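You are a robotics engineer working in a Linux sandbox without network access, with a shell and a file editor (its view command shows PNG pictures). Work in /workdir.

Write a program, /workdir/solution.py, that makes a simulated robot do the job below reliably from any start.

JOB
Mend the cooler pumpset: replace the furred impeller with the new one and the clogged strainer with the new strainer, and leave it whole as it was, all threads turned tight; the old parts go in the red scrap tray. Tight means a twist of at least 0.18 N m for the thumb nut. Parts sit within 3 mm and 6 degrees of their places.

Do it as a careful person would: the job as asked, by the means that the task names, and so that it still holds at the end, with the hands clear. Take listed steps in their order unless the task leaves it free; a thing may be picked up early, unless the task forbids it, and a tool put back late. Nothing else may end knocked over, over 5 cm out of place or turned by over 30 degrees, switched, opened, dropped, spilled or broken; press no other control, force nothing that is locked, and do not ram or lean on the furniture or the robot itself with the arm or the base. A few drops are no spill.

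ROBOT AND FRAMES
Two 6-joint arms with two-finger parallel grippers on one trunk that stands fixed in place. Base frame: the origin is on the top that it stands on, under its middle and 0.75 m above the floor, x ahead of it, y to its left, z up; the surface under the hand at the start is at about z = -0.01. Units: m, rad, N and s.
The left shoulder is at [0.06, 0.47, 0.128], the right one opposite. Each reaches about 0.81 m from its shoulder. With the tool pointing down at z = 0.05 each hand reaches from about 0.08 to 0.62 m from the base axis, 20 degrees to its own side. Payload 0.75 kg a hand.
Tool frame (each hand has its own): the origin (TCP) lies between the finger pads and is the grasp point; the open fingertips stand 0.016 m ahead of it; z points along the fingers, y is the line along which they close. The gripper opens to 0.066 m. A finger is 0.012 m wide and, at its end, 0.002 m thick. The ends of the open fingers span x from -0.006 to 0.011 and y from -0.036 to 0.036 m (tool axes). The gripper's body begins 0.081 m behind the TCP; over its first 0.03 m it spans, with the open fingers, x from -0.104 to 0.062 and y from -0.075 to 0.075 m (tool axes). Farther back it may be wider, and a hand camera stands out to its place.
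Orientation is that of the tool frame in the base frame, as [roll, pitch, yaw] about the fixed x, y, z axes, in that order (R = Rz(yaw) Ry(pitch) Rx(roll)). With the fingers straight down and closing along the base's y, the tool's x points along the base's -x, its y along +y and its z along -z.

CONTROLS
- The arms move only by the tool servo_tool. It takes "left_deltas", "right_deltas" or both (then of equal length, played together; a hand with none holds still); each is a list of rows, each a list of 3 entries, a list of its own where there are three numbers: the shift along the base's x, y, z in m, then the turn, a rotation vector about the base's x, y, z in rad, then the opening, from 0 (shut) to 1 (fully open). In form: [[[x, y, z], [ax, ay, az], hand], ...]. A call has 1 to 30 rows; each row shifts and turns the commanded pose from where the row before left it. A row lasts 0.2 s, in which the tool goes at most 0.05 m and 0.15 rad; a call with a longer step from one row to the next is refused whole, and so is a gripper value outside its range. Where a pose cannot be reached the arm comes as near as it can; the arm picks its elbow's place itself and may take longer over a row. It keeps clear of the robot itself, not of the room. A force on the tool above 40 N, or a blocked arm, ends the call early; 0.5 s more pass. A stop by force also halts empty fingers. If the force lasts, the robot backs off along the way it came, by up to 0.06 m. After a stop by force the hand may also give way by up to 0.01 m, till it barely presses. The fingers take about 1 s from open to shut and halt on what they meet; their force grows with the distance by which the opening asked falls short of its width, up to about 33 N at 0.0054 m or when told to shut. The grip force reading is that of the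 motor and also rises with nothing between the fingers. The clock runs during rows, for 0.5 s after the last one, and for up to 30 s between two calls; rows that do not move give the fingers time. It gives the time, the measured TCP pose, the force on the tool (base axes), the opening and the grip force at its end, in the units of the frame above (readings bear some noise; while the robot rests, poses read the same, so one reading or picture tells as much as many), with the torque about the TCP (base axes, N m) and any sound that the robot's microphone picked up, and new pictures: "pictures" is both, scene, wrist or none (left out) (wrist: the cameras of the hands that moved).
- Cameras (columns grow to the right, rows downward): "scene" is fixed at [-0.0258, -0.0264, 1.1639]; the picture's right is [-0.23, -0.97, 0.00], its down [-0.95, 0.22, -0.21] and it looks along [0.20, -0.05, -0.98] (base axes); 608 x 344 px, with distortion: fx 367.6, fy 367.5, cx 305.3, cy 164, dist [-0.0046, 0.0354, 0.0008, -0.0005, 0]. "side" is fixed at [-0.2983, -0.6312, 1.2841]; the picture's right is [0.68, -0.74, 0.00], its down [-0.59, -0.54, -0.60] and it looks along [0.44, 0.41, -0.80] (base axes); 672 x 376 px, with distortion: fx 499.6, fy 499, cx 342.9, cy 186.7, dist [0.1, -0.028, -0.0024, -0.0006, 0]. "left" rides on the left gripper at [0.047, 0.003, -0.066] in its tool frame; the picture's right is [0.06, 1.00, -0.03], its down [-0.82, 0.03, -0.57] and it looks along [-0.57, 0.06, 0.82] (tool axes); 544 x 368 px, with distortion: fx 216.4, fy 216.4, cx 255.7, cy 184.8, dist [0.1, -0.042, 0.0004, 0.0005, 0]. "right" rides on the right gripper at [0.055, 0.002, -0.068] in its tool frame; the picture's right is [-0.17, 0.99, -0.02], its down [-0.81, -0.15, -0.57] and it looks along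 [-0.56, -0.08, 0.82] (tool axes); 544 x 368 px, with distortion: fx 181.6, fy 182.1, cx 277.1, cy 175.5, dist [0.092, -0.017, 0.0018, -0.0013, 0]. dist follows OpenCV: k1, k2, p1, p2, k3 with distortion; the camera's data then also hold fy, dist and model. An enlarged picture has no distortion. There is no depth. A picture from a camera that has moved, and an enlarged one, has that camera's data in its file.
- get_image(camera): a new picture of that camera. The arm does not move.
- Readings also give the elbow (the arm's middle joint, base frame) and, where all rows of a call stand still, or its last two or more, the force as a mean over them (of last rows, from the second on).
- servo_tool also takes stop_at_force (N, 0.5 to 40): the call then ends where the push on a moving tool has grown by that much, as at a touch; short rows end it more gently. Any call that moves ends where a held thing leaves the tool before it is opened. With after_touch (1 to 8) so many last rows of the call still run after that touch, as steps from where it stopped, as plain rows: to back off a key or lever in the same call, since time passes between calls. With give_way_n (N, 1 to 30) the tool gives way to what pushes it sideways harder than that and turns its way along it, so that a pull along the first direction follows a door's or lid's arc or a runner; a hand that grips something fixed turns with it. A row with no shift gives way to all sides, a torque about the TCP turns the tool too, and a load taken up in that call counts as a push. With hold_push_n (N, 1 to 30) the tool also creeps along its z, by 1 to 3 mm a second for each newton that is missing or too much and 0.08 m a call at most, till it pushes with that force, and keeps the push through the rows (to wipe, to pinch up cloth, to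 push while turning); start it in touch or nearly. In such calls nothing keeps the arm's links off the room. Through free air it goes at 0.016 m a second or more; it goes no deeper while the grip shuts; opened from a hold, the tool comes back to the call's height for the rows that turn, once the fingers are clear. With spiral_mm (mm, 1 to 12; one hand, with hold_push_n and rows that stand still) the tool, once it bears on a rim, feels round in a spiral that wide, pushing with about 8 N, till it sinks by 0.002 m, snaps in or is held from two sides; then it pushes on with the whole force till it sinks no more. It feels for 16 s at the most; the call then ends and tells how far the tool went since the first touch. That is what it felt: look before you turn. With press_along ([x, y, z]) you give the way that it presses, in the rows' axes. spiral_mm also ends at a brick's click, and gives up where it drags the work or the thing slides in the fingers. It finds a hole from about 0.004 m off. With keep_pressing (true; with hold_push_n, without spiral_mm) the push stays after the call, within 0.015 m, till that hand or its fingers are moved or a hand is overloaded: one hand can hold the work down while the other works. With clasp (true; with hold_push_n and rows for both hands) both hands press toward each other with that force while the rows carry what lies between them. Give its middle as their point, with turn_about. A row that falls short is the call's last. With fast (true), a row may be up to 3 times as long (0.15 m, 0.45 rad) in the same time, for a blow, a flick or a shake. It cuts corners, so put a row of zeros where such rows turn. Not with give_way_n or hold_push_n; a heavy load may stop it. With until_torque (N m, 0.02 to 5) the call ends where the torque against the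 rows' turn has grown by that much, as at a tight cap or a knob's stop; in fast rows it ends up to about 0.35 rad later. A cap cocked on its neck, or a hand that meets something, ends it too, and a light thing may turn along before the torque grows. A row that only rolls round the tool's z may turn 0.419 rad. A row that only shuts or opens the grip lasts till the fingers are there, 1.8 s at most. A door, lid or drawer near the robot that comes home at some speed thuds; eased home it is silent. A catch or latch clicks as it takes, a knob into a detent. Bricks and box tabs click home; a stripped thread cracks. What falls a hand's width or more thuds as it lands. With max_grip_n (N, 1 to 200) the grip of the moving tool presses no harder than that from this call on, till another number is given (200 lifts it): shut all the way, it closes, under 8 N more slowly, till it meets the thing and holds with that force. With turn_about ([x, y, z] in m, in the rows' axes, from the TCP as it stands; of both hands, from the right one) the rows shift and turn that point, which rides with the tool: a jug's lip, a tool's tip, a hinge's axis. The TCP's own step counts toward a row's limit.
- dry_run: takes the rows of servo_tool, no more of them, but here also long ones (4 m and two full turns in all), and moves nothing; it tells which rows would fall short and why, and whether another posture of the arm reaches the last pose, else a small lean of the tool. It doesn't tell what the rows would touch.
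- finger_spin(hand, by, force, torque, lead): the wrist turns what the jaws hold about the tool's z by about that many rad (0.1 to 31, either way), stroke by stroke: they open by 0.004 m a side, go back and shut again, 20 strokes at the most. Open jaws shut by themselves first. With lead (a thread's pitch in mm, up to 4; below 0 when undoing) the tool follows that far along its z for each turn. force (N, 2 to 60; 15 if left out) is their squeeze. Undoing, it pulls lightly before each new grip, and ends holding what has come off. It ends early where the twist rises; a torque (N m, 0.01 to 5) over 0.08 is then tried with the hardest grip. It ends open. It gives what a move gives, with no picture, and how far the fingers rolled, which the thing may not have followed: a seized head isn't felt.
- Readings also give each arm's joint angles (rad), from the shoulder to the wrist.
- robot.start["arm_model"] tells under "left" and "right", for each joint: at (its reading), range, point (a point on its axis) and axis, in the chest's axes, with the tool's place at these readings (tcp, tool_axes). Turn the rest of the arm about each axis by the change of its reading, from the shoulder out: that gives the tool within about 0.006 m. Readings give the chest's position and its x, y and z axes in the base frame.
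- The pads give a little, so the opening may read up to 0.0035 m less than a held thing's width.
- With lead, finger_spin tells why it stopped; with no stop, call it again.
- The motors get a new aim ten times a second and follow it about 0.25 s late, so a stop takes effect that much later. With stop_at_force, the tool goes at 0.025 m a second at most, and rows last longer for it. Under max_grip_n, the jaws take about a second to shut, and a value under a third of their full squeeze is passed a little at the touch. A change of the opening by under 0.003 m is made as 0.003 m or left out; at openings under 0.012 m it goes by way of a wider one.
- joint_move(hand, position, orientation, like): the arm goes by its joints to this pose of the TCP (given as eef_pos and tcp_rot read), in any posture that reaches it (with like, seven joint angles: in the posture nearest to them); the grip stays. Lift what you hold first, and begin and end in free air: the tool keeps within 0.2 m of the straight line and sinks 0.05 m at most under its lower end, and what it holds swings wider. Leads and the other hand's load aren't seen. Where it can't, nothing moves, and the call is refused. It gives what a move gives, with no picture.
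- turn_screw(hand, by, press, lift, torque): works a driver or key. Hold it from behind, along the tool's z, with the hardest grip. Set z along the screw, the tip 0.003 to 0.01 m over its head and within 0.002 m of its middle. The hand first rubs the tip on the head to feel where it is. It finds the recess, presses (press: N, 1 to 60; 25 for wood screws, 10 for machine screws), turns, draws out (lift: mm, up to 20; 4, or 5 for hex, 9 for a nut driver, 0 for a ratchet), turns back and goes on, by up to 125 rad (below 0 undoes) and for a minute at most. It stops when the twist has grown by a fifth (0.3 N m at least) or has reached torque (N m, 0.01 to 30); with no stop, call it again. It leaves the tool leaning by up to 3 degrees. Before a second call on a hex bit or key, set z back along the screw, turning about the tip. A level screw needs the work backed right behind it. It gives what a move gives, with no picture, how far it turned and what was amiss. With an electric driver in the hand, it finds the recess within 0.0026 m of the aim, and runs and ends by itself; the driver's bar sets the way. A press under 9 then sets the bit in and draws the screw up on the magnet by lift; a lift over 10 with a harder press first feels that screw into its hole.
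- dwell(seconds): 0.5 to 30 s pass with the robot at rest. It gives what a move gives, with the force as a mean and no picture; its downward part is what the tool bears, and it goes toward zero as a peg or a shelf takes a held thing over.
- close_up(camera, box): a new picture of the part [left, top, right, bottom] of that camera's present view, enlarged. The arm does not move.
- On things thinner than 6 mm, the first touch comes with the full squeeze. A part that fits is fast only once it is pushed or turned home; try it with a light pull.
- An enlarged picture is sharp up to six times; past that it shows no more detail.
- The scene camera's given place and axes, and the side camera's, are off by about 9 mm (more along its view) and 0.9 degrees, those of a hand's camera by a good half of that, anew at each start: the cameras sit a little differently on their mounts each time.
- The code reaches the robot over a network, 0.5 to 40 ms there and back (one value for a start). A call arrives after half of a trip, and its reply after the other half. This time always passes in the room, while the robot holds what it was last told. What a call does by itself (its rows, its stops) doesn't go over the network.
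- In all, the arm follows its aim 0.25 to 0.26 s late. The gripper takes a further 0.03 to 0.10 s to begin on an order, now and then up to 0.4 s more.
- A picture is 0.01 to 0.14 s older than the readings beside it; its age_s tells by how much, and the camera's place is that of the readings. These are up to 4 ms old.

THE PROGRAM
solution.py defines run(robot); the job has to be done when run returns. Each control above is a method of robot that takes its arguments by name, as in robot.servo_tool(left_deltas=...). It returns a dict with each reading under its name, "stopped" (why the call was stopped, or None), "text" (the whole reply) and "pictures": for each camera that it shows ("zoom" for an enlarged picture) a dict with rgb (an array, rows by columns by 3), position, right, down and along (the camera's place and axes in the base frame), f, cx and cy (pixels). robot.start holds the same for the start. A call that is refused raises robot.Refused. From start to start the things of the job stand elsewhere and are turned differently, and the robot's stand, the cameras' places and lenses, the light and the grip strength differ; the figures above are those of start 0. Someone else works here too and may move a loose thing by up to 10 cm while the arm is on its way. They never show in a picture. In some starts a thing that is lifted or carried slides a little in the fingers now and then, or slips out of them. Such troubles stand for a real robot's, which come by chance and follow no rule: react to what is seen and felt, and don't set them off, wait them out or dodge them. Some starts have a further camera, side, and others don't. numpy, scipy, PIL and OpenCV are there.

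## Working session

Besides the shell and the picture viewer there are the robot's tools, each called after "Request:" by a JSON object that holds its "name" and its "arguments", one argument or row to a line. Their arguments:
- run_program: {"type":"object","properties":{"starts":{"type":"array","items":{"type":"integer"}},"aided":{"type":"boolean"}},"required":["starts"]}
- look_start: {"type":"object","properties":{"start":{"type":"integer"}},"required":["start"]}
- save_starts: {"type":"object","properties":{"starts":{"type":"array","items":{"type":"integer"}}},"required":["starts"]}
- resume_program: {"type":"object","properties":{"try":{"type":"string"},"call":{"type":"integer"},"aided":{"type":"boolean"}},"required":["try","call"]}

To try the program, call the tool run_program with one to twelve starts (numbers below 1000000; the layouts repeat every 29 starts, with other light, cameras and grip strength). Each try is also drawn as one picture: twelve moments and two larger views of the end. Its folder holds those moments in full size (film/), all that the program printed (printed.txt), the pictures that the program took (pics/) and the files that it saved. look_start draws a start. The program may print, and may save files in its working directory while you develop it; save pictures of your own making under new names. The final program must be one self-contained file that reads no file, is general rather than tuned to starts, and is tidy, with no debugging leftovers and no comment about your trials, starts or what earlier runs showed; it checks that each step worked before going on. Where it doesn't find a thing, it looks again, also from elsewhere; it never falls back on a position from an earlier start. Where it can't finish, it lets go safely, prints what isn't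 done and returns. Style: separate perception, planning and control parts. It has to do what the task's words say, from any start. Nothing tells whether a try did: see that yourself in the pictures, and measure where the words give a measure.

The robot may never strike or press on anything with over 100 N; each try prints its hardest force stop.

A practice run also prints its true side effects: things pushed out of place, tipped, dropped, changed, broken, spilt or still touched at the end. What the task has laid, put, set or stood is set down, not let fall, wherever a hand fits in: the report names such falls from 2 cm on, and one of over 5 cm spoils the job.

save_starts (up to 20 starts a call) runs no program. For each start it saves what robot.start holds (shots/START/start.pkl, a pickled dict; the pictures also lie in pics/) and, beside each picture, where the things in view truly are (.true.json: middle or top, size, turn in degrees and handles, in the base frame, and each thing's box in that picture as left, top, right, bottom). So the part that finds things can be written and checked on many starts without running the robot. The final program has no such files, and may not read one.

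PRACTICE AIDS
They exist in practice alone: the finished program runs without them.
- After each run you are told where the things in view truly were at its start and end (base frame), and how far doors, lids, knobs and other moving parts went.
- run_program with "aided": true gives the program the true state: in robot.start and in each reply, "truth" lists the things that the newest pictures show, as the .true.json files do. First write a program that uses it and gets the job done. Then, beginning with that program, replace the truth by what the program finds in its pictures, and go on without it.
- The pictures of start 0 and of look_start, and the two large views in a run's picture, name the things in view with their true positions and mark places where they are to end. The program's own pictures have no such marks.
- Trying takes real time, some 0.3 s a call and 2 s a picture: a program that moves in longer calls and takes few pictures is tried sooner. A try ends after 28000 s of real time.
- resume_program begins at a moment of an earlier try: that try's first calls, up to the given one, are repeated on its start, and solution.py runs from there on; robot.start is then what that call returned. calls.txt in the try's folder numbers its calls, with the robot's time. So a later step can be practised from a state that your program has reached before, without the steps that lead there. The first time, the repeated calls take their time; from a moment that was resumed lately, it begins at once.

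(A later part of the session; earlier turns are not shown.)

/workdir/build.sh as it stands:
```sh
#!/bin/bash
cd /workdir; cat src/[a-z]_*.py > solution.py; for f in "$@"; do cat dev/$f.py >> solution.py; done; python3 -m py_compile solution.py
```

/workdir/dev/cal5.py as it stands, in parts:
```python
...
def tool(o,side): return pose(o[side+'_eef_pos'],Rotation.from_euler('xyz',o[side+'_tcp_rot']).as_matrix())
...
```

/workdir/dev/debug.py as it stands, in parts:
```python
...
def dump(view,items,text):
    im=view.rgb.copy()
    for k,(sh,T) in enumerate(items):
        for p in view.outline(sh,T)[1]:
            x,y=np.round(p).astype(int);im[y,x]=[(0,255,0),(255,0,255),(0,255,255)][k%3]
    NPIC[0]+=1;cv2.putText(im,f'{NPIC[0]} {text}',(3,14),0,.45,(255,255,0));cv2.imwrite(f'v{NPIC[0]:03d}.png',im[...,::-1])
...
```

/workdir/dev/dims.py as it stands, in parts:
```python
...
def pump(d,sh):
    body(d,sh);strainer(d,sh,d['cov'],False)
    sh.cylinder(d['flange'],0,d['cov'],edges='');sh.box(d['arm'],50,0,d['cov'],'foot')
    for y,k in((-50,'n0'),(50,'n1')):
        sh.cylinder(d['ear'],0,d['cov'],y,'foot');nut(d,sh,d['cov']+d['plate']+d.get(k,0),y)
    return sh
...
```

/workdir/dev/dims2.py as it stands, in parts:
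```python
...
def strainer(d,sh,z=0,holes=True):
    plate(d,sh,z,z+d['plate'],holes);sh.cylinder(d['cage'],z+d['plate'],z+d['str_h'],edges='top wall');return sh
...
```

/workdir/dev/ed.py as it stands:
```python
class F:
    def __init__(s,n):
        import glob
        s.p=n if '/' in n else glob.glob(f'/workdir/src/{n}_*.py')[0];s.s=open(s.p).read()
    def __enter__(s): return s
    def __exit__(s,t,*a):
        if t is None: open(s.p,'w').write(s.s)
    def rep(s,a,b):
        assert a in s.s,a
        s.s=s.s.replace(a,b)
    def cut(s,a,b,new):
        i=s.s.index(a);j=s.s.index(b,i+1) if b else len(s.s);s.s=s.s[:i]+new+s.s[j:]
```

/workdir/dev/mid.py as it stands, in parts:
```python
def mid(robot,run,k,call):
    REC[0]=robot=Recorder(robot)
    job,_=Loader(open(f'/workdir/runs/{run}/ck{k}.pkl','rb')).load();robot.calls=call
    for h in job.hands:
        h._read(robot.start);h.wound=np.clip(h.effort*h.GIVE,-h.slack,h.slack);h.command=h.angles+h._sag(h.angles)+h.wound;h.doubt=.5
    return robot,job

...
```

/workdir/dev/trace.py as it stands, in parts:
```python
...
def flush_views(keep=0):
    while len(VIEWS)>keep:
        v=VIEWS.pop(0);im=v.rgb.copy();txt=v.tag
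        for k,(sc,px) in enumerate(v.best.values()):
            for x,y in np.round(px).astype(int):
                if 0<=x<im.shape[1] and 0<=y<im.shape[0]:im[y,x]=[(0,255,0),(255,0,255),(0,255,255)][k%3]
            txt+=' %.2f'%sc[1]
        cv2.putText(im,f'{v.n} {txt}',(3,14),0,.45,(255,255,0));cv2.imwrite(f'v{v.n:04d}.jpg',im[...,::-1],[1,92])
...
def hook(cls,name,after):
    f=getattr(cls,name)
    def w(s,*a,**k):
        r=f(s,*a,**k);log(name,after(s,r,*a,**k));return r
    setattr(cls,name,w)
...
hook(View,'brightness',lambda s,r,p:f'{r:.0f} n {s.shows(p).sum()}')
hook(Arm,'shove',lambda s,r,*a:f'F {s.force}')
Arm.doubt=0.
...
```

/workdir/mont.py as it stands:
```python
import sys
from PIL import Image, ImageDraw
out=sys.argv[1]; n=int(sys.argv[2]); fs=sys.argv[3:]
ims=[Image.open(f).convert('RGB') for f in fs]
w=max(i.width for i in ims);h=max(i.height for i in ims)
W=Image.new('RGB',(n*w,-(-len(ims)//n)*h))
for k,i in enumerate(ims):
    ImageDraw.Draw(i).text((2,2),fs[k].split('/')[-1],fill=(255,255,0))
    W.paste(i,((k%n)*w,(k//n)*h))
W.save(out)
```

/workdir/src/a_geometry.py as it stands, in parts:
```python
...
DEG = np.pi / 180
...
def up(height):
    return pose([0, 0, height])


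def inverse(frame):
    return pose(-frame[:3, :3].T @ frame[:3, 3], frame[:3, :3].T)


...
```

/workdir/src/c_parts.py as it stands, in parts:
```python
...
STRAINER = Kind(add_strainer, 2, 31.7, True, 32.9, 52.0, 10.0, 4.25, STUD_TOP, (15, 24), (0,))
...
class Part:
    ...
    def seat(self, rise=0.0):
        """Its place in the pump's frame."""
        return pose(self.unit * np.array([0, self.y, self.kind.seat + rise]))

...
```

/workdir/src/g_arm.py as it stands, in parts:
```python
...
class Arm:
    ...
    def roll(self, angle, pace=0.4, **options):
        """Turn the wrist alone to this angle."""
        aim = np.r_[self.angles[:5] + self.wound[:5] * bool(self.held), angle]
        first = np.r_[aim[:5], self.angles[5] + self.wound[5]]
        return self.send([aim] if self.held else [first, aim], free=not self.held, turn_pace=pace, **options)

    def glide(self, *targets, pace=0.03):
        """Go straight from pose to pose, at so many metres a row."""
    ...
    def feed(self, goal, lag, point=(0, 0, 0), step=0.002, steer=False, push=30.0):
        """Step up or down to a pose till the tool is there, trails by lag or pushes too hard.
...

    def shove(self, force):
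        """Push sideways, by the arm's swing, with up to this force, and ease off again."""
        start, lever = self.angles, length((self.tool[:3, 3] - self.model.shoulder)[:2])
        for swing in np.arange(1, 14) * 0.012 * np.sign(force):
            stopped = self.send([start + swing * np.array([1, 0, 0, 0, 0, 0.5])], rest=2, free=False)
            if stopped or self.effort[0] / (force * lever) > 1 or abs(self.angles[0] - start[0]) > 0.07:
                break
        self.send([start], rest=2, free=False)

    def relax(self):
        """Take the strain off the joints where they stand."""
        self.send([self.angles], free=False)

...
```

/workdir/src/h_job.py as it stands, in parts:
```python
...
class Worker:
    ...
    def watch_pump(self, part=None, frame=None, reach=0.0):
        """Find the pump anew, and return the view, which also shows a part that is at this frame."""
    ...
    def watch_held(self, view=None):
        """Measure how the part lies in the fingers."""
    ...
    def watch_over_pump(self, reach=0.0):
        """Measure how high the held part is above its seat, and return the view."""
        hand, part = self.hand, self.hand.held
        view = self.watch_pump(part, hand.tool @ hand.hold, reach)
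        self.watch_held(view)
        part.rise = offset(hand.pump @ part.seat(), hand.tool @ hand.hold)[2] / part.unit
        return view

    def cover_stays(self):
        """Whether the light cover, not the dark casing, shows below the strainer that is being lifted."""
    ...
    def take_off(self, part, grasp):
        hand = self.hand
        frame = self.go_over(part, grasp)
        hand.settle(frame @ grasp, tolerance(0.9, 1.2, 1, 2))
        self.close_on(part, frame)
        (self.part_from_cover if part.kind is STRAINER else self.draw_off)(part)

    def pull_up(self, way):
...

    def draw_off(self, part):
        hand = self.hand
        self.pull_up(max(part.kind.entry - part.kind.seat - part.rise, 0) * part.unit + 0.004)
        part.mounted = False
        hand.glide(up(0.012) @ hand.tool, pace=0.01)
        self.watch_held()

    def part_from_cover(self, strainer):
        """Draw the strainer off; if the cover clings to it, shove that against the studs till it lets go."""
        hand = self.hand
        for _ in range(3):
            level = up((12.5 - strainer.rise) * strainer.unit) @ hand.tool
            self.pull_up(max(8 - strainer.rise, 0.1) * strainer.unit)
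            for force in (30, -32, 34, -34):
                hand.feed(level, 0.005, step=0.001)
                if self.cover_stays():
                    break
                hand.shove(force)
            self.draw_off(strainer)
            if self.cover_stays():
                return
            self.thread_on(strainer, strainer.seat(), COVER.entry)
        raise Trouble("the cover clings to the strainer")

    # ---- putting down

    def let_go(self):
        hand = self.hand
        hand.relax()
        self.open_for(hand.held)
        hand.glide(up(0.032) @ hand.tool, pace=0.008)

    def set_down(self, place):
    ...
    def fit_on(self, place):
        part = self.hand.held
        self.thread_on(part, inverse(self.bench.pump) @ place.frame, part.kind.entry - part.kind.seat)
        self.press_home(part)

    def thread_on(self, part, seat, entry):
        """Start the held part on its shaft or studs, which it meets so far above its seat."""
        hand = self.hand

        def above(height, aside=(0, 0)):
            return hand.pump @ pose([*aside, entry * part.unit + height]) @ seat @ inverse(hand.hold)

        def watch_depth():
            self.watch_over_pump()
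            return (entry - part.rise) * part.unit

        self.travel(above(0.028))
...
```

Request:
{"name": "resume_program", "arguments": {
  "try": "017_start8",
  "call": 277,
  "aided": true
}}

```text
start 8: the program ran to its end; ended at 416 s after 27 calls; force stops 0; side effects: wp strainer old is still touched; picture: runs/027_start8/film.png
truly, at the start (base frame, m): new impeller middle [0.428, -0.045, 0.007], turned -128.0 degrees; pump cover middle [0.311, 0.053, 0.125], turned -83.0 degrees; new strainer middle [0.395, -0.255, 0.009], turned 138.0 degrees; thumb nut middle [0.305, 0.101, 0.148], turned 45.0 degrees; thumb nut middle [0.317, 0.004, 0.148], turned -55.0 degrees; clogged strainer middle [0.311, 0.053, 0.137], turned -83.0 degrees; red scrap tray top [0.246, 0.404, -0.003], turned -88.0 degrees; red scrap tray middle [0.246, 0.404, 0.007], turned -88.0 degrees; peg block middle [0.258, -0.34, 0.013], turned -94.0 degrees; cooler pumpset leaflet middle [0.64, -0.101, 0.136], turned -80.0 degrees
truly, at the end (base frame, m): new impeller middle [0.428, -0.045, 0.007], turned -128.0 degrees; pump cover middle [0.315, 0.055, 0.145], turned -81.0 degrees; new strainer middle [0.395, -0.255, 0.009], turned 138.0 degrees; thumb nut middle [0.212, 0.213, 0.015], turned -50.0 degrees; thumb nut middle [0.142, -0.027, 0.015], turned 59.0 degrees; furred impeller middle [0.311, 0.053, 0.115], turned -83.0 degrees; clogged strainer middle [0.316, 0.056, 0.172], turned -83.0 degrees; peg block middle [0.258, -0.34, 0.013], turned -94.0 degrees; cooler pumpset leaflet middle [0.64, -0.101, 0.136], turned -80.0 degrees; red scrap tray middle [0.246, 0.404, 0.007], turned -88.0 degrees
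start [0.125, 0.137] rise 0.0 z 150.9
('level', False) [0.137, 0.149] rise 12.8 z 163.3
12 [0.131, 0.149] rise 12.8 z 162.8
('level', True) [0.134, 0.153] rise 16.4 z 166.8
('off', True) [0.145, 0.172] rise 35.0 z 185.8
```

```bash
cd /workdir && ls runs/027_start8 runs/027_start8/film; python3 mont.py /tmp/m.png 3 $(ls runs/027_start8/v0*.jpg | tail -4) $(ls runs/027_start8/film/* | tail -2)
```

```text
runs/027_start8:
calls.txt
film
film.png
log.txt
pics
printed.txt
solution.py
trace.pkl
v0278.jpg
v0287.jpg
v0297.jpg
v0302.jpg
v0303.jpg

runs/027_start8/film:
00_396s.png
01_398s.png
02_398s.png
03_405s.png
04_405s.png
05_411s.png
06_411s.png
07_412s.png
08_412s.png
09_415s.png
10_415s.png
11_416s.png
```

View /tmp/m.png

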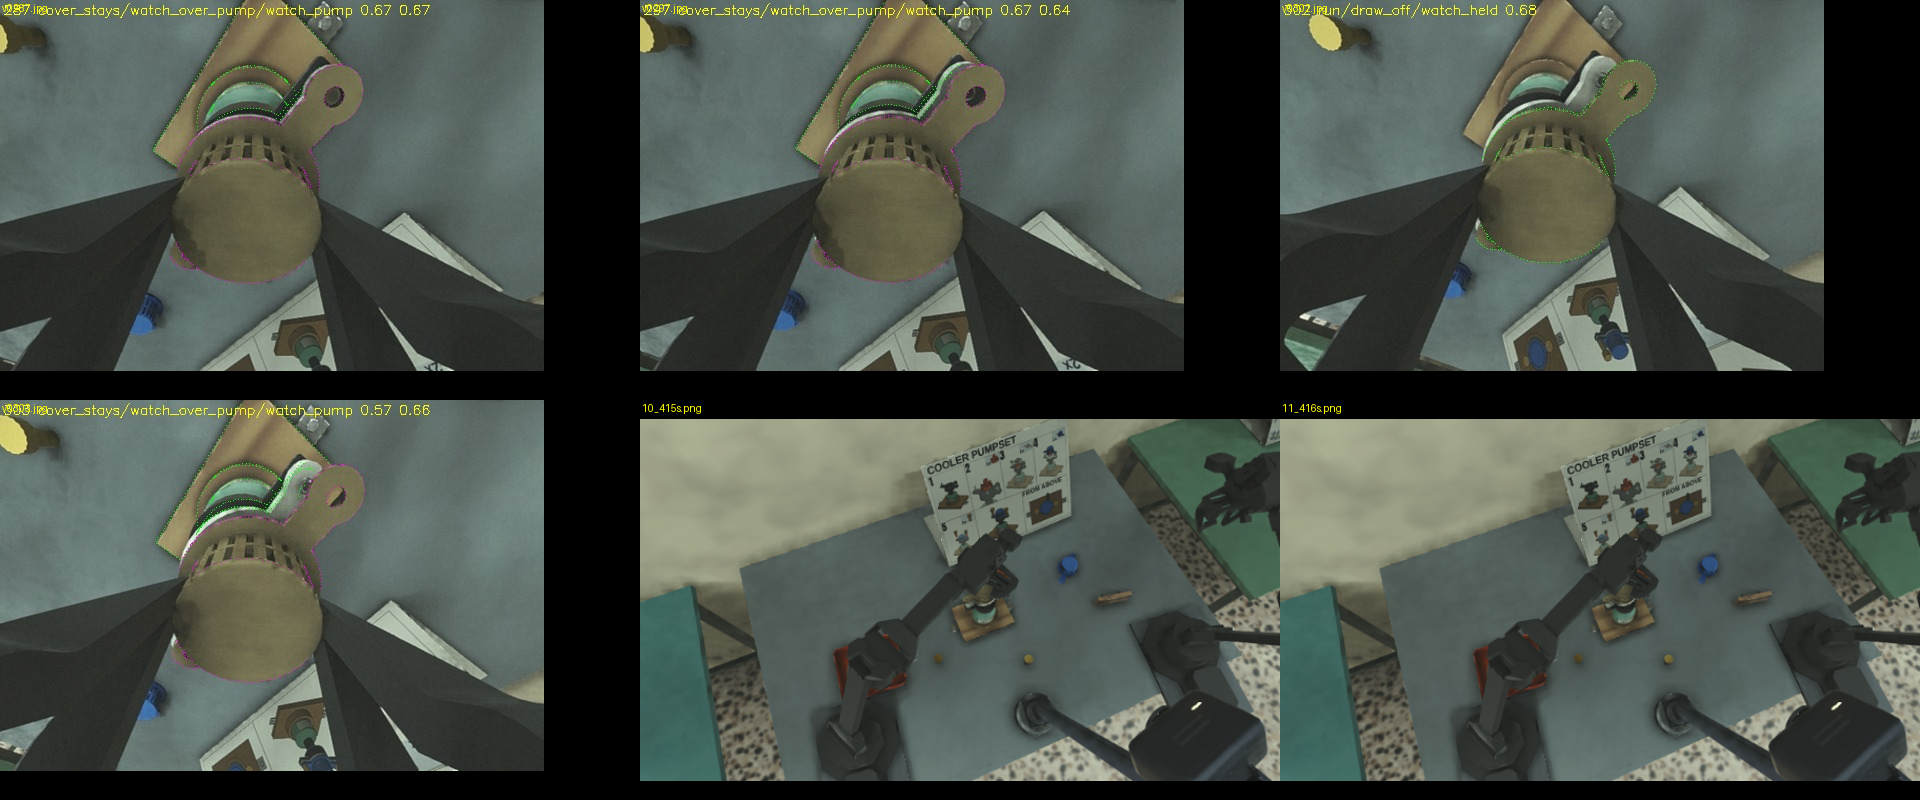

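```bash
cd /workdir && for r in 018 019 020 021 022; do echo == $r; tail -12 runs/${r}_start8/solution.py | grep -v "except\|finally\|def show\|tr=truth\|try:\|robot,job=\|h,o=\|def run" | cut -c1-200; tr -s ' ' < runs/${r}_start8/printed.txt | cut -c1-150 | head -14; done
```

```text
== 018
        show('start')
        # other hand looks from the side
        d=(o.pump[:3,3]-o.model.shoulder)*[1,1,0];a=np.arctan2(d[1],d[0])
        T=pose(o.pump[:3,3]-0.11*d/length(d)+[0,0,0.012])@spin(a)@pitch(-0.9)@DOWN
        job.workers[o].travel(T)
        def pic(n): cv2.imwrite(f'side{n}.png',o.view(apply(o.pump,corners(.05,.06,-.01,.07))).rgb[...,::-1])
        pic(0)
        for i in range(6):
            h.feed(up(0.005)@h.tool,0.005,step=0.002);show(i);pic(i+1)
        h.glide(up(0.02)@h.tool);show('up');pic(7)
start [('mp cover', [0.311, 0.053, 0.125], -83.0, 0), ('strainer', [0.311, 0.053, 0.137], -83.0, 0)] [ 1.2 -1. 0.8]
0 [('mp cover', [0.311, 0.052, 0.131], -83.0, 0), ('strainer', [0.311, 0.052, 0.143], -83.0, 0)] [-5.5 9.3 -9. ]
1 [('mp cover', [0.311, 0.052, 0.136], -83.0, 0), ('strainer', [0.311, 0.052, 0.148], -83.0, 0)] [-6.2 10.6 -8.2]
2 [('mp cover', [0.311, 0.052, 0.141], -83.0, 1), ('strainer', [0.311, 0.052, 0.153], -83.0, 0)] [-5.2 8.2 -8.8]
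3 [('mp cover', [0.312, 0.051, 0.149], -83.0, 1), ('strainer', [0.312, 0.051, 0.161], -83.0, 0)] [-8.7 12.1 -8.6]
4 [('mp cover', [0.312, 0.05, 0.154], -83.0, 1), ('strainer', [0.312, 0.05, 0.166], -83.0, 0)] [-7.9 13.5 -8.9]
5 [('mp cover', [0.312, 0.05, 0.161], -83.0, 1), ('strainer', [0.312, 0.05, 0.172], -83.0, 1)] [-9.5 15.3 -8.9]
up [('mp cover', [0.312, 0.049, 0.182], -83.0, 1), ('strainer', [0.312, 0.05, 0.194], -83.0, 1)] [-12. 19.1 -11.1]
== 019
        h.grip(.066);h.feed(up(0.008)@h.tool,0.006);h.relax();h.grip(0,6);show('light')
        h.feed(up(0.008)@h.tool,0.006);tr=show('lift')
        if tr[0][1][2]<0.127: return
        h.grip(0)
        while show('up')[1][1][2]<0.1525: h.feed(up(0.001)@h.tool,0.006,step=0.0007)
        h.held=p
        for i in range(12):
            h.roll(h.angles[5]+h.wound[5]+0.03,rest=2);show('tw')
            if h.effort[5]>0.6: break
        h.glide(up(0.02)@h.tool);show('up')
light [([0.311, 0.053, 0.125], -83.0, 0), ([0.311, 0.053, 0.137], -83.0, 0)] [ 2. -3.6 0.4] 0.00 0.0492
lift [([0.311, 0.053, 0.134], -83.0, 0), ([0.311, 0.053, 0.146], -83.0, 0)] [-6.2 9.3 -8.2] 0.01 0.0492
up [([0.311, 0.052, 0.135], -83.0, 0), ([0.311, 0.052, 0.147], -83.0, 0)] [-3.2 7. -5.5] -0.00 0.0488
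up [([0.312, 0.052, 0.138], -83.0, 0), ([0.312, 0.052, 0.15], -83.0, 0)] [-6. 10.4 -7.5] -0.00 0.0488
up [([0.312, 0.052, 0.141], -83.0, 0), ([0.312, 0.052, 0.152], -83.0, 0)] [-7.6 12.4 -8.6] 0.01 0.0488
up [([0.312, 0.052, 0.143], -83.0, 0), ([0.311, 0.052, 0.154], -83.0, 0)] [-7.7 11.9 -9.3] -0.02 0.0488
tw [([0.311, 0.052, 0.143], -85.0, 0), ([0.311, 0.052, 0.155], -85.0, 0)] [-7.3 11.1 -8.4] -0.00 0.0488
tw [([0.311, 0.052, 0.143], -85.0, 0), ([0.311, 0.052, 0.155], -85.0, 0)] [ 1.3 -4.8 2.1] 0.23 0.0488
tw [([0.311, 0.051, 0.143], -85.0, 0), ([0.311, 0.052, 0.155], -85.0, 0)] [ 3.1 -9. 5. ] 0.78 0.0488
up [([0.311, 0.052, 0.163], -86.0, 0), ([0.311, 0.052, 0.175], -86.0, 0)] [-12. 19.2 -10.5] -0.03 0.0488
== 020
        h.heave(-0.01,most=28);h.relax();h.feed(up(0.006)@T,0.006);show('pressed')
        for i in range(3): robot.servo_tool(left_deltas=[[[0,0,.02],[0,0,0],0],[[0,0,-.02],[0,0,0],0]]*2,fast=True)
        h.send([],free=False);show('shaken')
        h.feed(up(0.0185)@T,0.006,step=0.001);h.relax();show('top')
        h.held=p
        for i in range(14):
            h.roll(h.angles[5]+h.wound[5]+0.025,rest=2)
            if i%2: show('tw')
        h.relax()
        h.glide(up(0.02)@h.tool);show('up')
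pressed [([0.311, 0.053, 0.133], -83.0, 0), ([0.311, 0.053, 0.144], -83.0, 0)] [-5.4 7.4 -7.8] 0.01 0.0476
shaken [([0.313, 0.051, 0.143], -83.0, 0), ([0.313, 0.051, 0.155], -83.0, 0)] [ 8.5 -14.8 12.5] 0.07 0.0476
top [([0.312, 0.052, 0.151], -83.0, 0), ([0.312, 0.052, 0.162], -83.0, 0)] [-8.9 12.4 -8.7] 0.04 0.0476
tw [([0.312, 0.052, 0.151], -86.0, 0), ([0.313, 0.052, 0.162], -86.0, 0)] [-5.3 9.2 -6.4] 0.06 0.0476
tw [([0.312, 0.052, 0.151], -89.0, 0), ([0.312, 0.052, 0.162], -89.0, 0)] [-1.4 3.2 -3.1] 0.03 0.0476
tw [([0.313, 0.052, 0.151], -92.0, 0), ([0.313, 0.052, 0.162], -92.0, 0)] [-0.6 2.3 -2.7] 0.05 0.0476
tw [([0.313, 0.052, 0.151], -94.0, 0), ([0.313, 0.052, 0.162], -94.0, 0)] [ 2. -2.7 0.5] 0.03 0.0476
tw [([0.313, 0.051, 0.151], -97.0, 0), ([0.313, 0.051, 0.163], -97.0, 0)] [ 4.8 -7.7 2.4] 0.07 0.0476
tw [([0.313, 0.051, 0.151], -100.0, 0), ([0.313, 0.051, 0.163], -100.0, 0)] [ 4.7 -7.5 2.6] 0.04 0.0476
tw [([0.313, 0.051, 0.151], -103.0, 0), ([0.313, 0.051, 0.162], -103.0, 0)] [ 8. -12.3 5.3] 0.03 0.0476
up [([0.312, 0.05, 0.172], -103.0, 1), ([0.312, 0.05, 0.184], -103.0, 1)] [-13.1 19.3 -9.6] 0.05 0.0476
== 021
        h.feed(up(0.009)@T,0.006,step=0.002);show('lift')
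        out=(h.tool[:3,3]-h.model.shoulder)*[1,1,0];out/=length(out);side=np.array([-out[1],out[0],0])
        f0=h.force@side
        for i in range(20):
            s=row(side*0.003);print(h.force@side-f0,h.tool[:3,3]*1e3,s)
            if s or abs(h.force@side)>26: break
        show('side')
        for i in range(14):
            s=row([0,0,.0015]);show('up')
        h.send([],free=False)
lift [([0.311, 0.053, 0.134], -83.0, 0), ([0.311, 0.053, 0.145], -83.0, 0)] [-5.6 9.1 -7.7] -0.00 0.0476
-0.7390882000064881 [315.7 56.6 159.4] None
-1.977500807223262 [315.8 56.6 159.4] None
-2.4689435276563665 [315.9 56.7 159.4] None
-5.1866849486185505 [316. 56.7 159.4] None
-7.448934841836238 [316.1 56.8 159.4] None
-8.181581872231087 [316.2 56.8 159.4] None
-10.11428259560598 [316.2 56.6 159.2] None
-12.335868747122072 [316.3 56.7 159.2] None
-13.496123008699847 [316.3 56.7 159.3] None
-14.814134478721165 [316.2 57.1 161.2] None
-16.23962910810859 [316.3 57.1 161.3] None
-18.625125534246752 [316.4 57.1 161.3] None
-19.831908500271545 [316.5 57.2 161.4] None
== 022
            for T in (h.pump@c.seat(),F@up(-p.kind.seat*p.unit)):
                f=refine(v,c.shape,T,0.8,spread=(0.0002,)*3+(0.003,)*3);print('cover',f.support,f.count);dump(v,[(c.shape,f.frame)],'')
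        w.watch_pump(reach=0.015);h.held=p;h.hold=inverse(h.tool)@h.pump@p.seat()
        T=h.tool.copy()
        h.feed(up(0.009)@T,0.006,step=0.002);show('lift');look()
        side=(h.pump[:3,1])*[1,1,0]
        for i in range(20):
            s=row(side*0.002);tr=show('side')
            if s or abs(h.force@side)>30 or tr[0][1][2]<.128: break
        h.relax();h.send([],free=False);show('relaxed');look()
lift [([0.311, 0.053, 0.133], -83.0, 0), ([0.311, 0.053, 0.145], -83.0, 0)] [-5.7 9.3 -8.1] 0.03 0.0476
cover 0.8179168268685021 37
cover 0.0 0
side [([0.311, 0.053, 0.133], -83.0, 0), ([0.311, 0.053, 0.145], -83.0, 0)] [ 3.8 -6.6 -2. ] 0.02 0.0476
side [([0.311, 0.053, 0.132], -83.0, 0), ([0.311, 0.053, 0.144], -83.0, 0)] [ 12.3 -20.9 5.4] 0.00 0.0476
side [([0.311, 0.053, 0.131], -83.0, 0), ([0.311, 0.053, 0.143], -83.0, 0)] [ 12.6 -23.5 3.7] 0.08 0.0476
side [([0.311, 0.054, 0.13], -83.0, 1), ([0.311, 0.054, 0.142], -83.0, 0)] [ 15.3 -27.9 4.1] 0.05 0.0476
side [([0.311, 0.054, 0.13], -83.0, 1), ([0.311, 0.054, 0.142], -83.0, 1)] [ 17.5 -32. 2.9] 0.12 0.0476
relaxed [([0.311, 0.054, 0.128], -83.0, 3), ([0.311, 0.054, 0.14], -83.0, 3)] [ 15.2 -30.5 2.9] 0.16 0.0476
cover 0.0 0
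cover 0.0 0
```

```bash
cd /workdir && cat > dev/exp8.py <<'EOF'

def truth(robot,cam,*names):
    robot.get_image(camera=cam)
    return [(t['centre'][2],t['yaw'],t.get('tilt')) for t in robot.truth if any(n in t['name'] for n in names)]
LEVEL=15
def run(robot):
    robot,job=mid(robot,'017_start8',3,277)
    h,o=job.hands;w=job.workers[h];p=job.bench.parts['clogged strainer'];c=job.bench.parts['cover'];h.opening=0;o.opening=o.width/.066
    try:
        def show(t):
            tr=truth(robot,'scene','cover','clogged');print(t,tr,'z %.1f roll %.1f tq %.2f'%(h.tool[2,3]*1e3,h.angles[5]/DEG,h.effort[5]));return tr
        w.watch_pump(reach=0.015);h.held=p;h.hold=inverse(h.tool)@h.pump@p.seat();show('start')
        level=up((LEVEL-p.rise)*p.unit)@h.tool
        w.pull_up(9*p.unit);h.feed(level,0.005,step=0.001);show('level')
        a=h.angles[5]
        for i in range(12):
            s=h.roll(h.angles[5]+h.wound[5]+0.025,rest=2);show(s)
            if s or h.effort[5]>2.5 or h.angles[5]>a+.25: break
        h.relax();w.watch_over_pump()
        w.draw_off(p);show(('off',w.cover_stays()))
    except Exception: print(traceback.format_exc()[-400:])
    finally: flush_views();pickle.dump(robot.trace,open('trace.pkl','wb'))
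EOF
./build.sh debug trace mid exp8
```

```text
(no output)
```

Request:
{"name": "resume_program", "arguments": {
  "try": "017_start8",
  "call": 277,
  "aided": true
}}

```text
start 8: the program ran to its end; ended at 425 s after 44 calls; force stops 0; side effects: wp strainer old is still touched; picture: runs/028_start8/film.png
truly, at the start (base frame, m): new impeller middle [0.428, -0.045, 0.007], turned -128.0 degrees; pump cover middle [0.311, 0.053, 0.125], turned -83.0 degrees; new strainer middle [0.395, -0.255, 0.009], turned 138.0 degrees; thumb nut middle [0.305, 0.101, 0.148], turned 45.0 degrees; thumb nut middle [0.317, 0.004, 0.148], turned -55.0 degrees; clogged strainer middle [0.311, 0.053, 0.137], turned -83.0 degrees; red scrap tray top [0.246, 0.404, -0.003], turned -88.0 degrees; red scrap tray middle [0.246, 0.404, 0.007], turned -88.0 degrees; peg block middle [0.258, -0.34, 0.013], turned -94.0 degrees; cooler pumpset leaflet middle [0.64, -0.101, 0.136], turned -80.0 degrees
truly, at the end (base frame, m): new impeller middle [0.428, -0.045, 0.007], turned -128.0 degrees; pump cover middle [0.311, 0.053, 0.125], turned -83.0 degrees; new strainer middle [0.395, -0.255, 0.009], turned 138.0 degrees; thumb nut middle [0.212, 0.213, 0.015], turned -50.0 degrees; thumb nut middle [0.142, -0.027, 0.015], turned 59.0 degrees; clogged strainer middle [0.313, 0.052, 0.176], turned -99.0 degrees; peg block middle [0.258, -0.34, 0.013], turned -94.0 degrees; cooler pumpset leaflet middle [0.64, -0.101, 0.136], turned -80.0 degrees; red scrap tray middle [0.246, 0.404, 0.007], turned -88.0 degrees
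start [(0.125, -83.0, 0), (0.137, -83.0, 0)] z 150.9 roll -3.4 tq -0.03
level [(0.135, -83.0, 12), (0.153, -83.0, 0)] z 167.0 roll -3.4 tq 0.01
False [(0.135, -84.0, 13), (0.153, -84.0, 0)] z 167.0 roll -2.4 tq 0.16
False [(0.136, -84.0, 14), (0.155, -86.0, 0)] z 169.0 roll -0.8 tq 0.07
False [(0.136, -84.0, 15), (0.156, -87.0, 1)] z 169.7 roll 0.4 tq 0.28
False [(0.125, -83.0, 0), (0.156, -89.0, 1)] z 169.9 roll 2.3 tq 0.03
False [(0.125, -83.0, 0), (0.156, -90.0, 0)] z 169.9 roll 3.7 tq 0.03
False [(0.125, -83.0, 0), (0.156, -92.0, 0)] z 169.9 roll 5.2 tq 0.02
False [(0.125, -83.0, 0), (0.156, -93.0, 0)] z 169.9 roll 6.4 tq 0.03
False [(0.125, -83.0, 0), (0.156, -95.0, 1)] z 169.9 roll 8.2 tq 0.04
False [(0.125, -83.0, 0), (0.156, -96.0, 1)] z 169.9 roll 9.4 tq 0.05
False [(0.125, -83.0, 0), (0.156, -97.0, 1)] z 169.9 roll 10.9 tq 0.04
False [(0.125, -83.0, 0), (0.156, -99.0, 1)] z 169.9 roll 12.2 tq 0.05
('off', True) [(0.125, -83.0, 0), (0.176, -99.0, 1)] z 189.5 roll 12.3 tq -0.00
```

```bash
cd /workdir && sed -i 's/^LEVEL=15/LEVEL=14.5/; s/pull_up(9\*p.unit);h.feed(level,0.005,step=0.001);/pull_up(8*p.unit);h.feed(level,0.005,step=0.001);h.relax();/; s/a+.25/a+.15/' dev/exp8.py; ./build.sh debug trace mid exp8
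```

```text
(no output)
```

Request:
{"name": "resume_program", "arguments": {
  "try": "017_start8",
  "call": 277,
  "aided": true
}}

```text
start 8: the program ran to its end; ended at 420 s after 36 calls; force stops 0; side effects: wp strainer old is still touched; picture: runs/029_start8/film.png
truly, at the start (base frame, m): new impeller middle [0.428, -0.045, 0.007], turned -128.0 degrees; pump cover middle [0.311, 0.053, 0.125], turned -83.0 degrees; new strainer middle [0.395, -0.255, 0.009], turned 138.0 degrees; thumb nut middle [0.305, 0.101, 0.148], turned 45.0 degrees; thumb nut middle [0.317, 0.004, 0.148], turned -55.0 degrees; clogged strainer middle [0.311, 0.053, 0.137], turned -83.0 degrees; red scrap tray top [0.246, 0.404, -0.003], turned -88.0 degrees; red scrap tray middle [0.246, 0.404, 0.007], turned -88.0 degrees; peg block middle [0.258, -0.34, 0.013], turned -94.0 degrees; cooler pumpset leaflet middle [0.64, -0.101, 0.136], turned -80.0 degrees
truly, at the end (base frame, m): new impeller middle [0.428, -0.045, 0.007], turned -128.0 degrees; pump cover middle [0.312, 0.053, 0.125], turned -84.0 degrees; new strainer middle [0.395, -0.255, 0.009], turned 138.0 degrees; thumb nut middle [0.212, 0.213, 0.015], turned -50.0 degrees; thumb nut middle [0.142, -0.027, 0.015], turned 59.0 degrees; furred impeller middle [0.311, 0.053, 0.115], turned -83.0 degrees; clogged strainer middle [0.311, 0.055, 0.174], turned -93.0 degrees; peg block middle [0.258, -0.34, 0.013], turned -94.0 degrees; cooler pumpset leaflet middle [0.64, -0.101, 0.136], turned -80.0 degrees; red scrap tray middle [0.246, 0.404, 0.007], turned -88.0 degrees
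start [(0.125, -83.0, 0), (0.137, -83.0, 0)] z 150.9 roll -3.4 tq -0.03
level [(0.138, -83.0, 4), (0.152, -83.0, 0)] z 165.7 roll -3.3 tq -0.00
False [(0.137, -84.0, 7), (0.152, -84.0, 0)] z 165.7 roll -2.4 tq 0.21
False [(0.137, -84.0, 8), (0.152, -85.0, 0)] z 166.2 roll -1.4 tq 0.22
False [(0.137, -84.0, 9), (0.153, -86.0, 1)] z 167.0 roll 0.0 tq 0.27
False [(0.137, -84.0, 10), (0.154, -88.0, 2)] z 167.2 roll 1.2 tq 0.33
False [(0.137, -84.0, 10), (0.154, -88.0, 2)] z 167.3 roll 2.0 tq 0.47
False [(0.125, -84.0, 0), (0.154, -92.0, 1)] z 167.5 roll 5.2 tq 0.05
False [(0.125, -84.0, 0), (0.154, -93.0, 1)] z 167.6 roll 6.5 tq 0.04
('off', True) [(0.125, -84.0, 0), (0.174, -93.0, 1)] z 187.7 roll 6.8 tq -0.00
```

```bash
cd /workdir && sed -i "s/mid(robot,'017_start8',3,277)/mid(robot,'024_start5',3,210)/; s/+0.025,rest/-0.03,rest/; s/h.angles\[5\]>a+.15/h.angles[5]<a-.15/" dev/exp8.py; ./build.sh debug trace mid exp8
```

```text
(no output)
```

Request:
{"name": "resume_program", "arguments": {
  "try": "024_start5",
  "call": 210,
  "aided": true
}}

```text
start 5: the program ran to its end; ended at 330 s after 30 calls; force stops 0; side effects: wp strainer old is still touched; picture: runs/030_start5/film.png
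truly, at the start (base frame, m): new impeller middle [0.132, -0.076, 0.008], turned 109.0 degrees; pump cover middle [0.333, 0.021, 0.141], turned -89.0 degrees; new strainer middle [0.34, -0.209, 0.01], turned -144.0 degrees; thumb nut middle [0.333, 0.075, 0.166], turned -101.0 degrees; thumb nut middle [0.334, -0.034, 0.166], turned -58.0 degrees; clogged strainer middle [0.333, 0.021, 0.154], turned -89.0 degrees; red scrap tray top [0.467, 0.234, -0.004], turned -62.0 degrees; peg block middle [0.222, -0.35, 0.006], turned -79.0 degrees; red scrap tray middle [0.467, 0.234, 0.007], turned -62.0 degrees
truly, at the end (base frame, m): new impeller middle [0.132, -0.076, 0.008], turned 109.0 degrees; pump cover middle [0.333, 0.021, 0.141], turned -89.0 degrees; new strainer middle [0.34, -0.209, 0.01], turned -144.0 degrees; thumb nut middle [0.285, 0.206, 0.017], turned -136.0 degrees; thumb nut middle [0.241, -0.163, 0.017], turned -177.0 degrees; clogged strainer middle [0.339, 0.022, 0.187], turned -79.0 degrees; red scrap tray top [0.467, 0.234, -0.004], turned -62.0 degrees; red scrap tray middle [0.467, 0.234, 0.007], turned -62.0 degrees; peg block middle [0.222, -0.35, 0.006], turned -79.0 degrees; cooler pumpset leaflet middle [0.633, -0.305, 0.126], turned -85.0 degrees
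start [(0.141, -89.0, 0), (0.154, -89.0, 0)] z 166.7 roll -151.4 tq 0.00
level [(0.141, -89.0, 0), (0.172, -89.0, 0)] z 184.3 roll -151.4 tq -0.01
False [(0.141, -89.0, 0), (0.172, -88.0, 1)] z 184.3 roll -152.7 tq -0.03
False [(0.141, -89.0, 0), (0.171, -86.0, 1)] z 183.5 roll -154.5 tq -0.12
False [(0.141, -89.0, 0), (0.171, -84.0, 1)] z 183.6 roll -155.8 tq -0.23
False [(0.141, -89.0, 0), (0.171, -83.0, 1)] z 183.6 roll -157.1 tq -0.27
False [(0.141, -89.0, 0), (0.171, -81.0, 1)] z 183.3 roll -158.8 tq -0.34
False [(0.141, -89.0, 0), (0.171, -79.0, 1)] z 183.5 roll -160.5 tq -0.38
('off', True) [(0.141, -89.0, 0), (0.187, -79.0, 1)] z 199.4 roll -160.5 tq 0.02
```

```bash
cd /workdir && cat > /tmp/e2.py <<'EOF'
from ed import F
with F('g') as f:
    f.cut('''    def shove(self''','''    def relax(self''','''    def wring(self, turn, most=2.0):
        """Turn the wrist by small steps, with up to this torque; says whether it came free."""
        for angle in self.angles[5] + np.linspace(0, turn, 9)[1:]:
            if self.roll(angle, rest=2) or abs(self.effort[5]) > most:
                return False
        return abs(self.effort[5]) < 0.15

''')
with F('h') as f:
    f.rep('''        (self.part_from_cover if part.kind is STRAINER else self.draw_off)(part)
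''','''        if part.kind is STRAINER:
            self.part_from_cover(part)
        self.draw_off(part)
''')
    f.cut('''    def draw_off(self''','''    # ---- putting down''','''    def part_from_cover(self, strainer):
        """Twist the strainer just above the studs, so that they hold back the cover if it clings."""
        hand = self.hand
        level, roll = up((14.5 - strainer.rise) * strainer.unit) @ hand.tool, hand.angles[5]
        self.pull_up(max(8 - strainer.rise, 0.1) * strainer.unit)
        for _ in range(8):
            hand.feed(level, 0.005, step=0.001, push=8.0)
            hand.relax()
            free = hand.wring(np.copysign(0.24, -roll))
            if self.cover_stays() and free:
                return
            hand.roll(roll)
            level = up((-3.0 if free else 1.2) * strainer.unit) @ hand.tool

    def draw_off(self, part):
        hand = self.hand
        self.pull_up(max(part.kind.entry - part.kind.seat - part.rise, 0) * part.unit + 0.004)
        part.mounted = False
        hand.glide(up(0.012) @ hand.tool, pace=0.01)
        self.watch_held()

''')
    f.rep('''place.frame, part.kind.entry - part.kind.seat)''','place.frame)')
    f.rep('''    def thread_on(self, part, seat, entry):
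        """Start the held part on its shaft or studs, which it meets so far above its seat."""
        hand = self.hand
''','''    def thread_on(self, part, seat):
        """Start the held part on its shaft or studs."""
        hand, entry = self.hand, part.kind.entry - part.kind.seat
''')
with F('/workdir/dev/trace.py') as f:
    f.rep("hook(Arm,'shove',lambda s,r,*a:f'F {s.force}')","hook(Arm,'wring',lambda s,r,*a:f'{r} F {s.force}')")
EOF
PYTHONPATH=dev python3 /tmp/e2.py; ./build.sh debug trace
```

```text
(no output)
```

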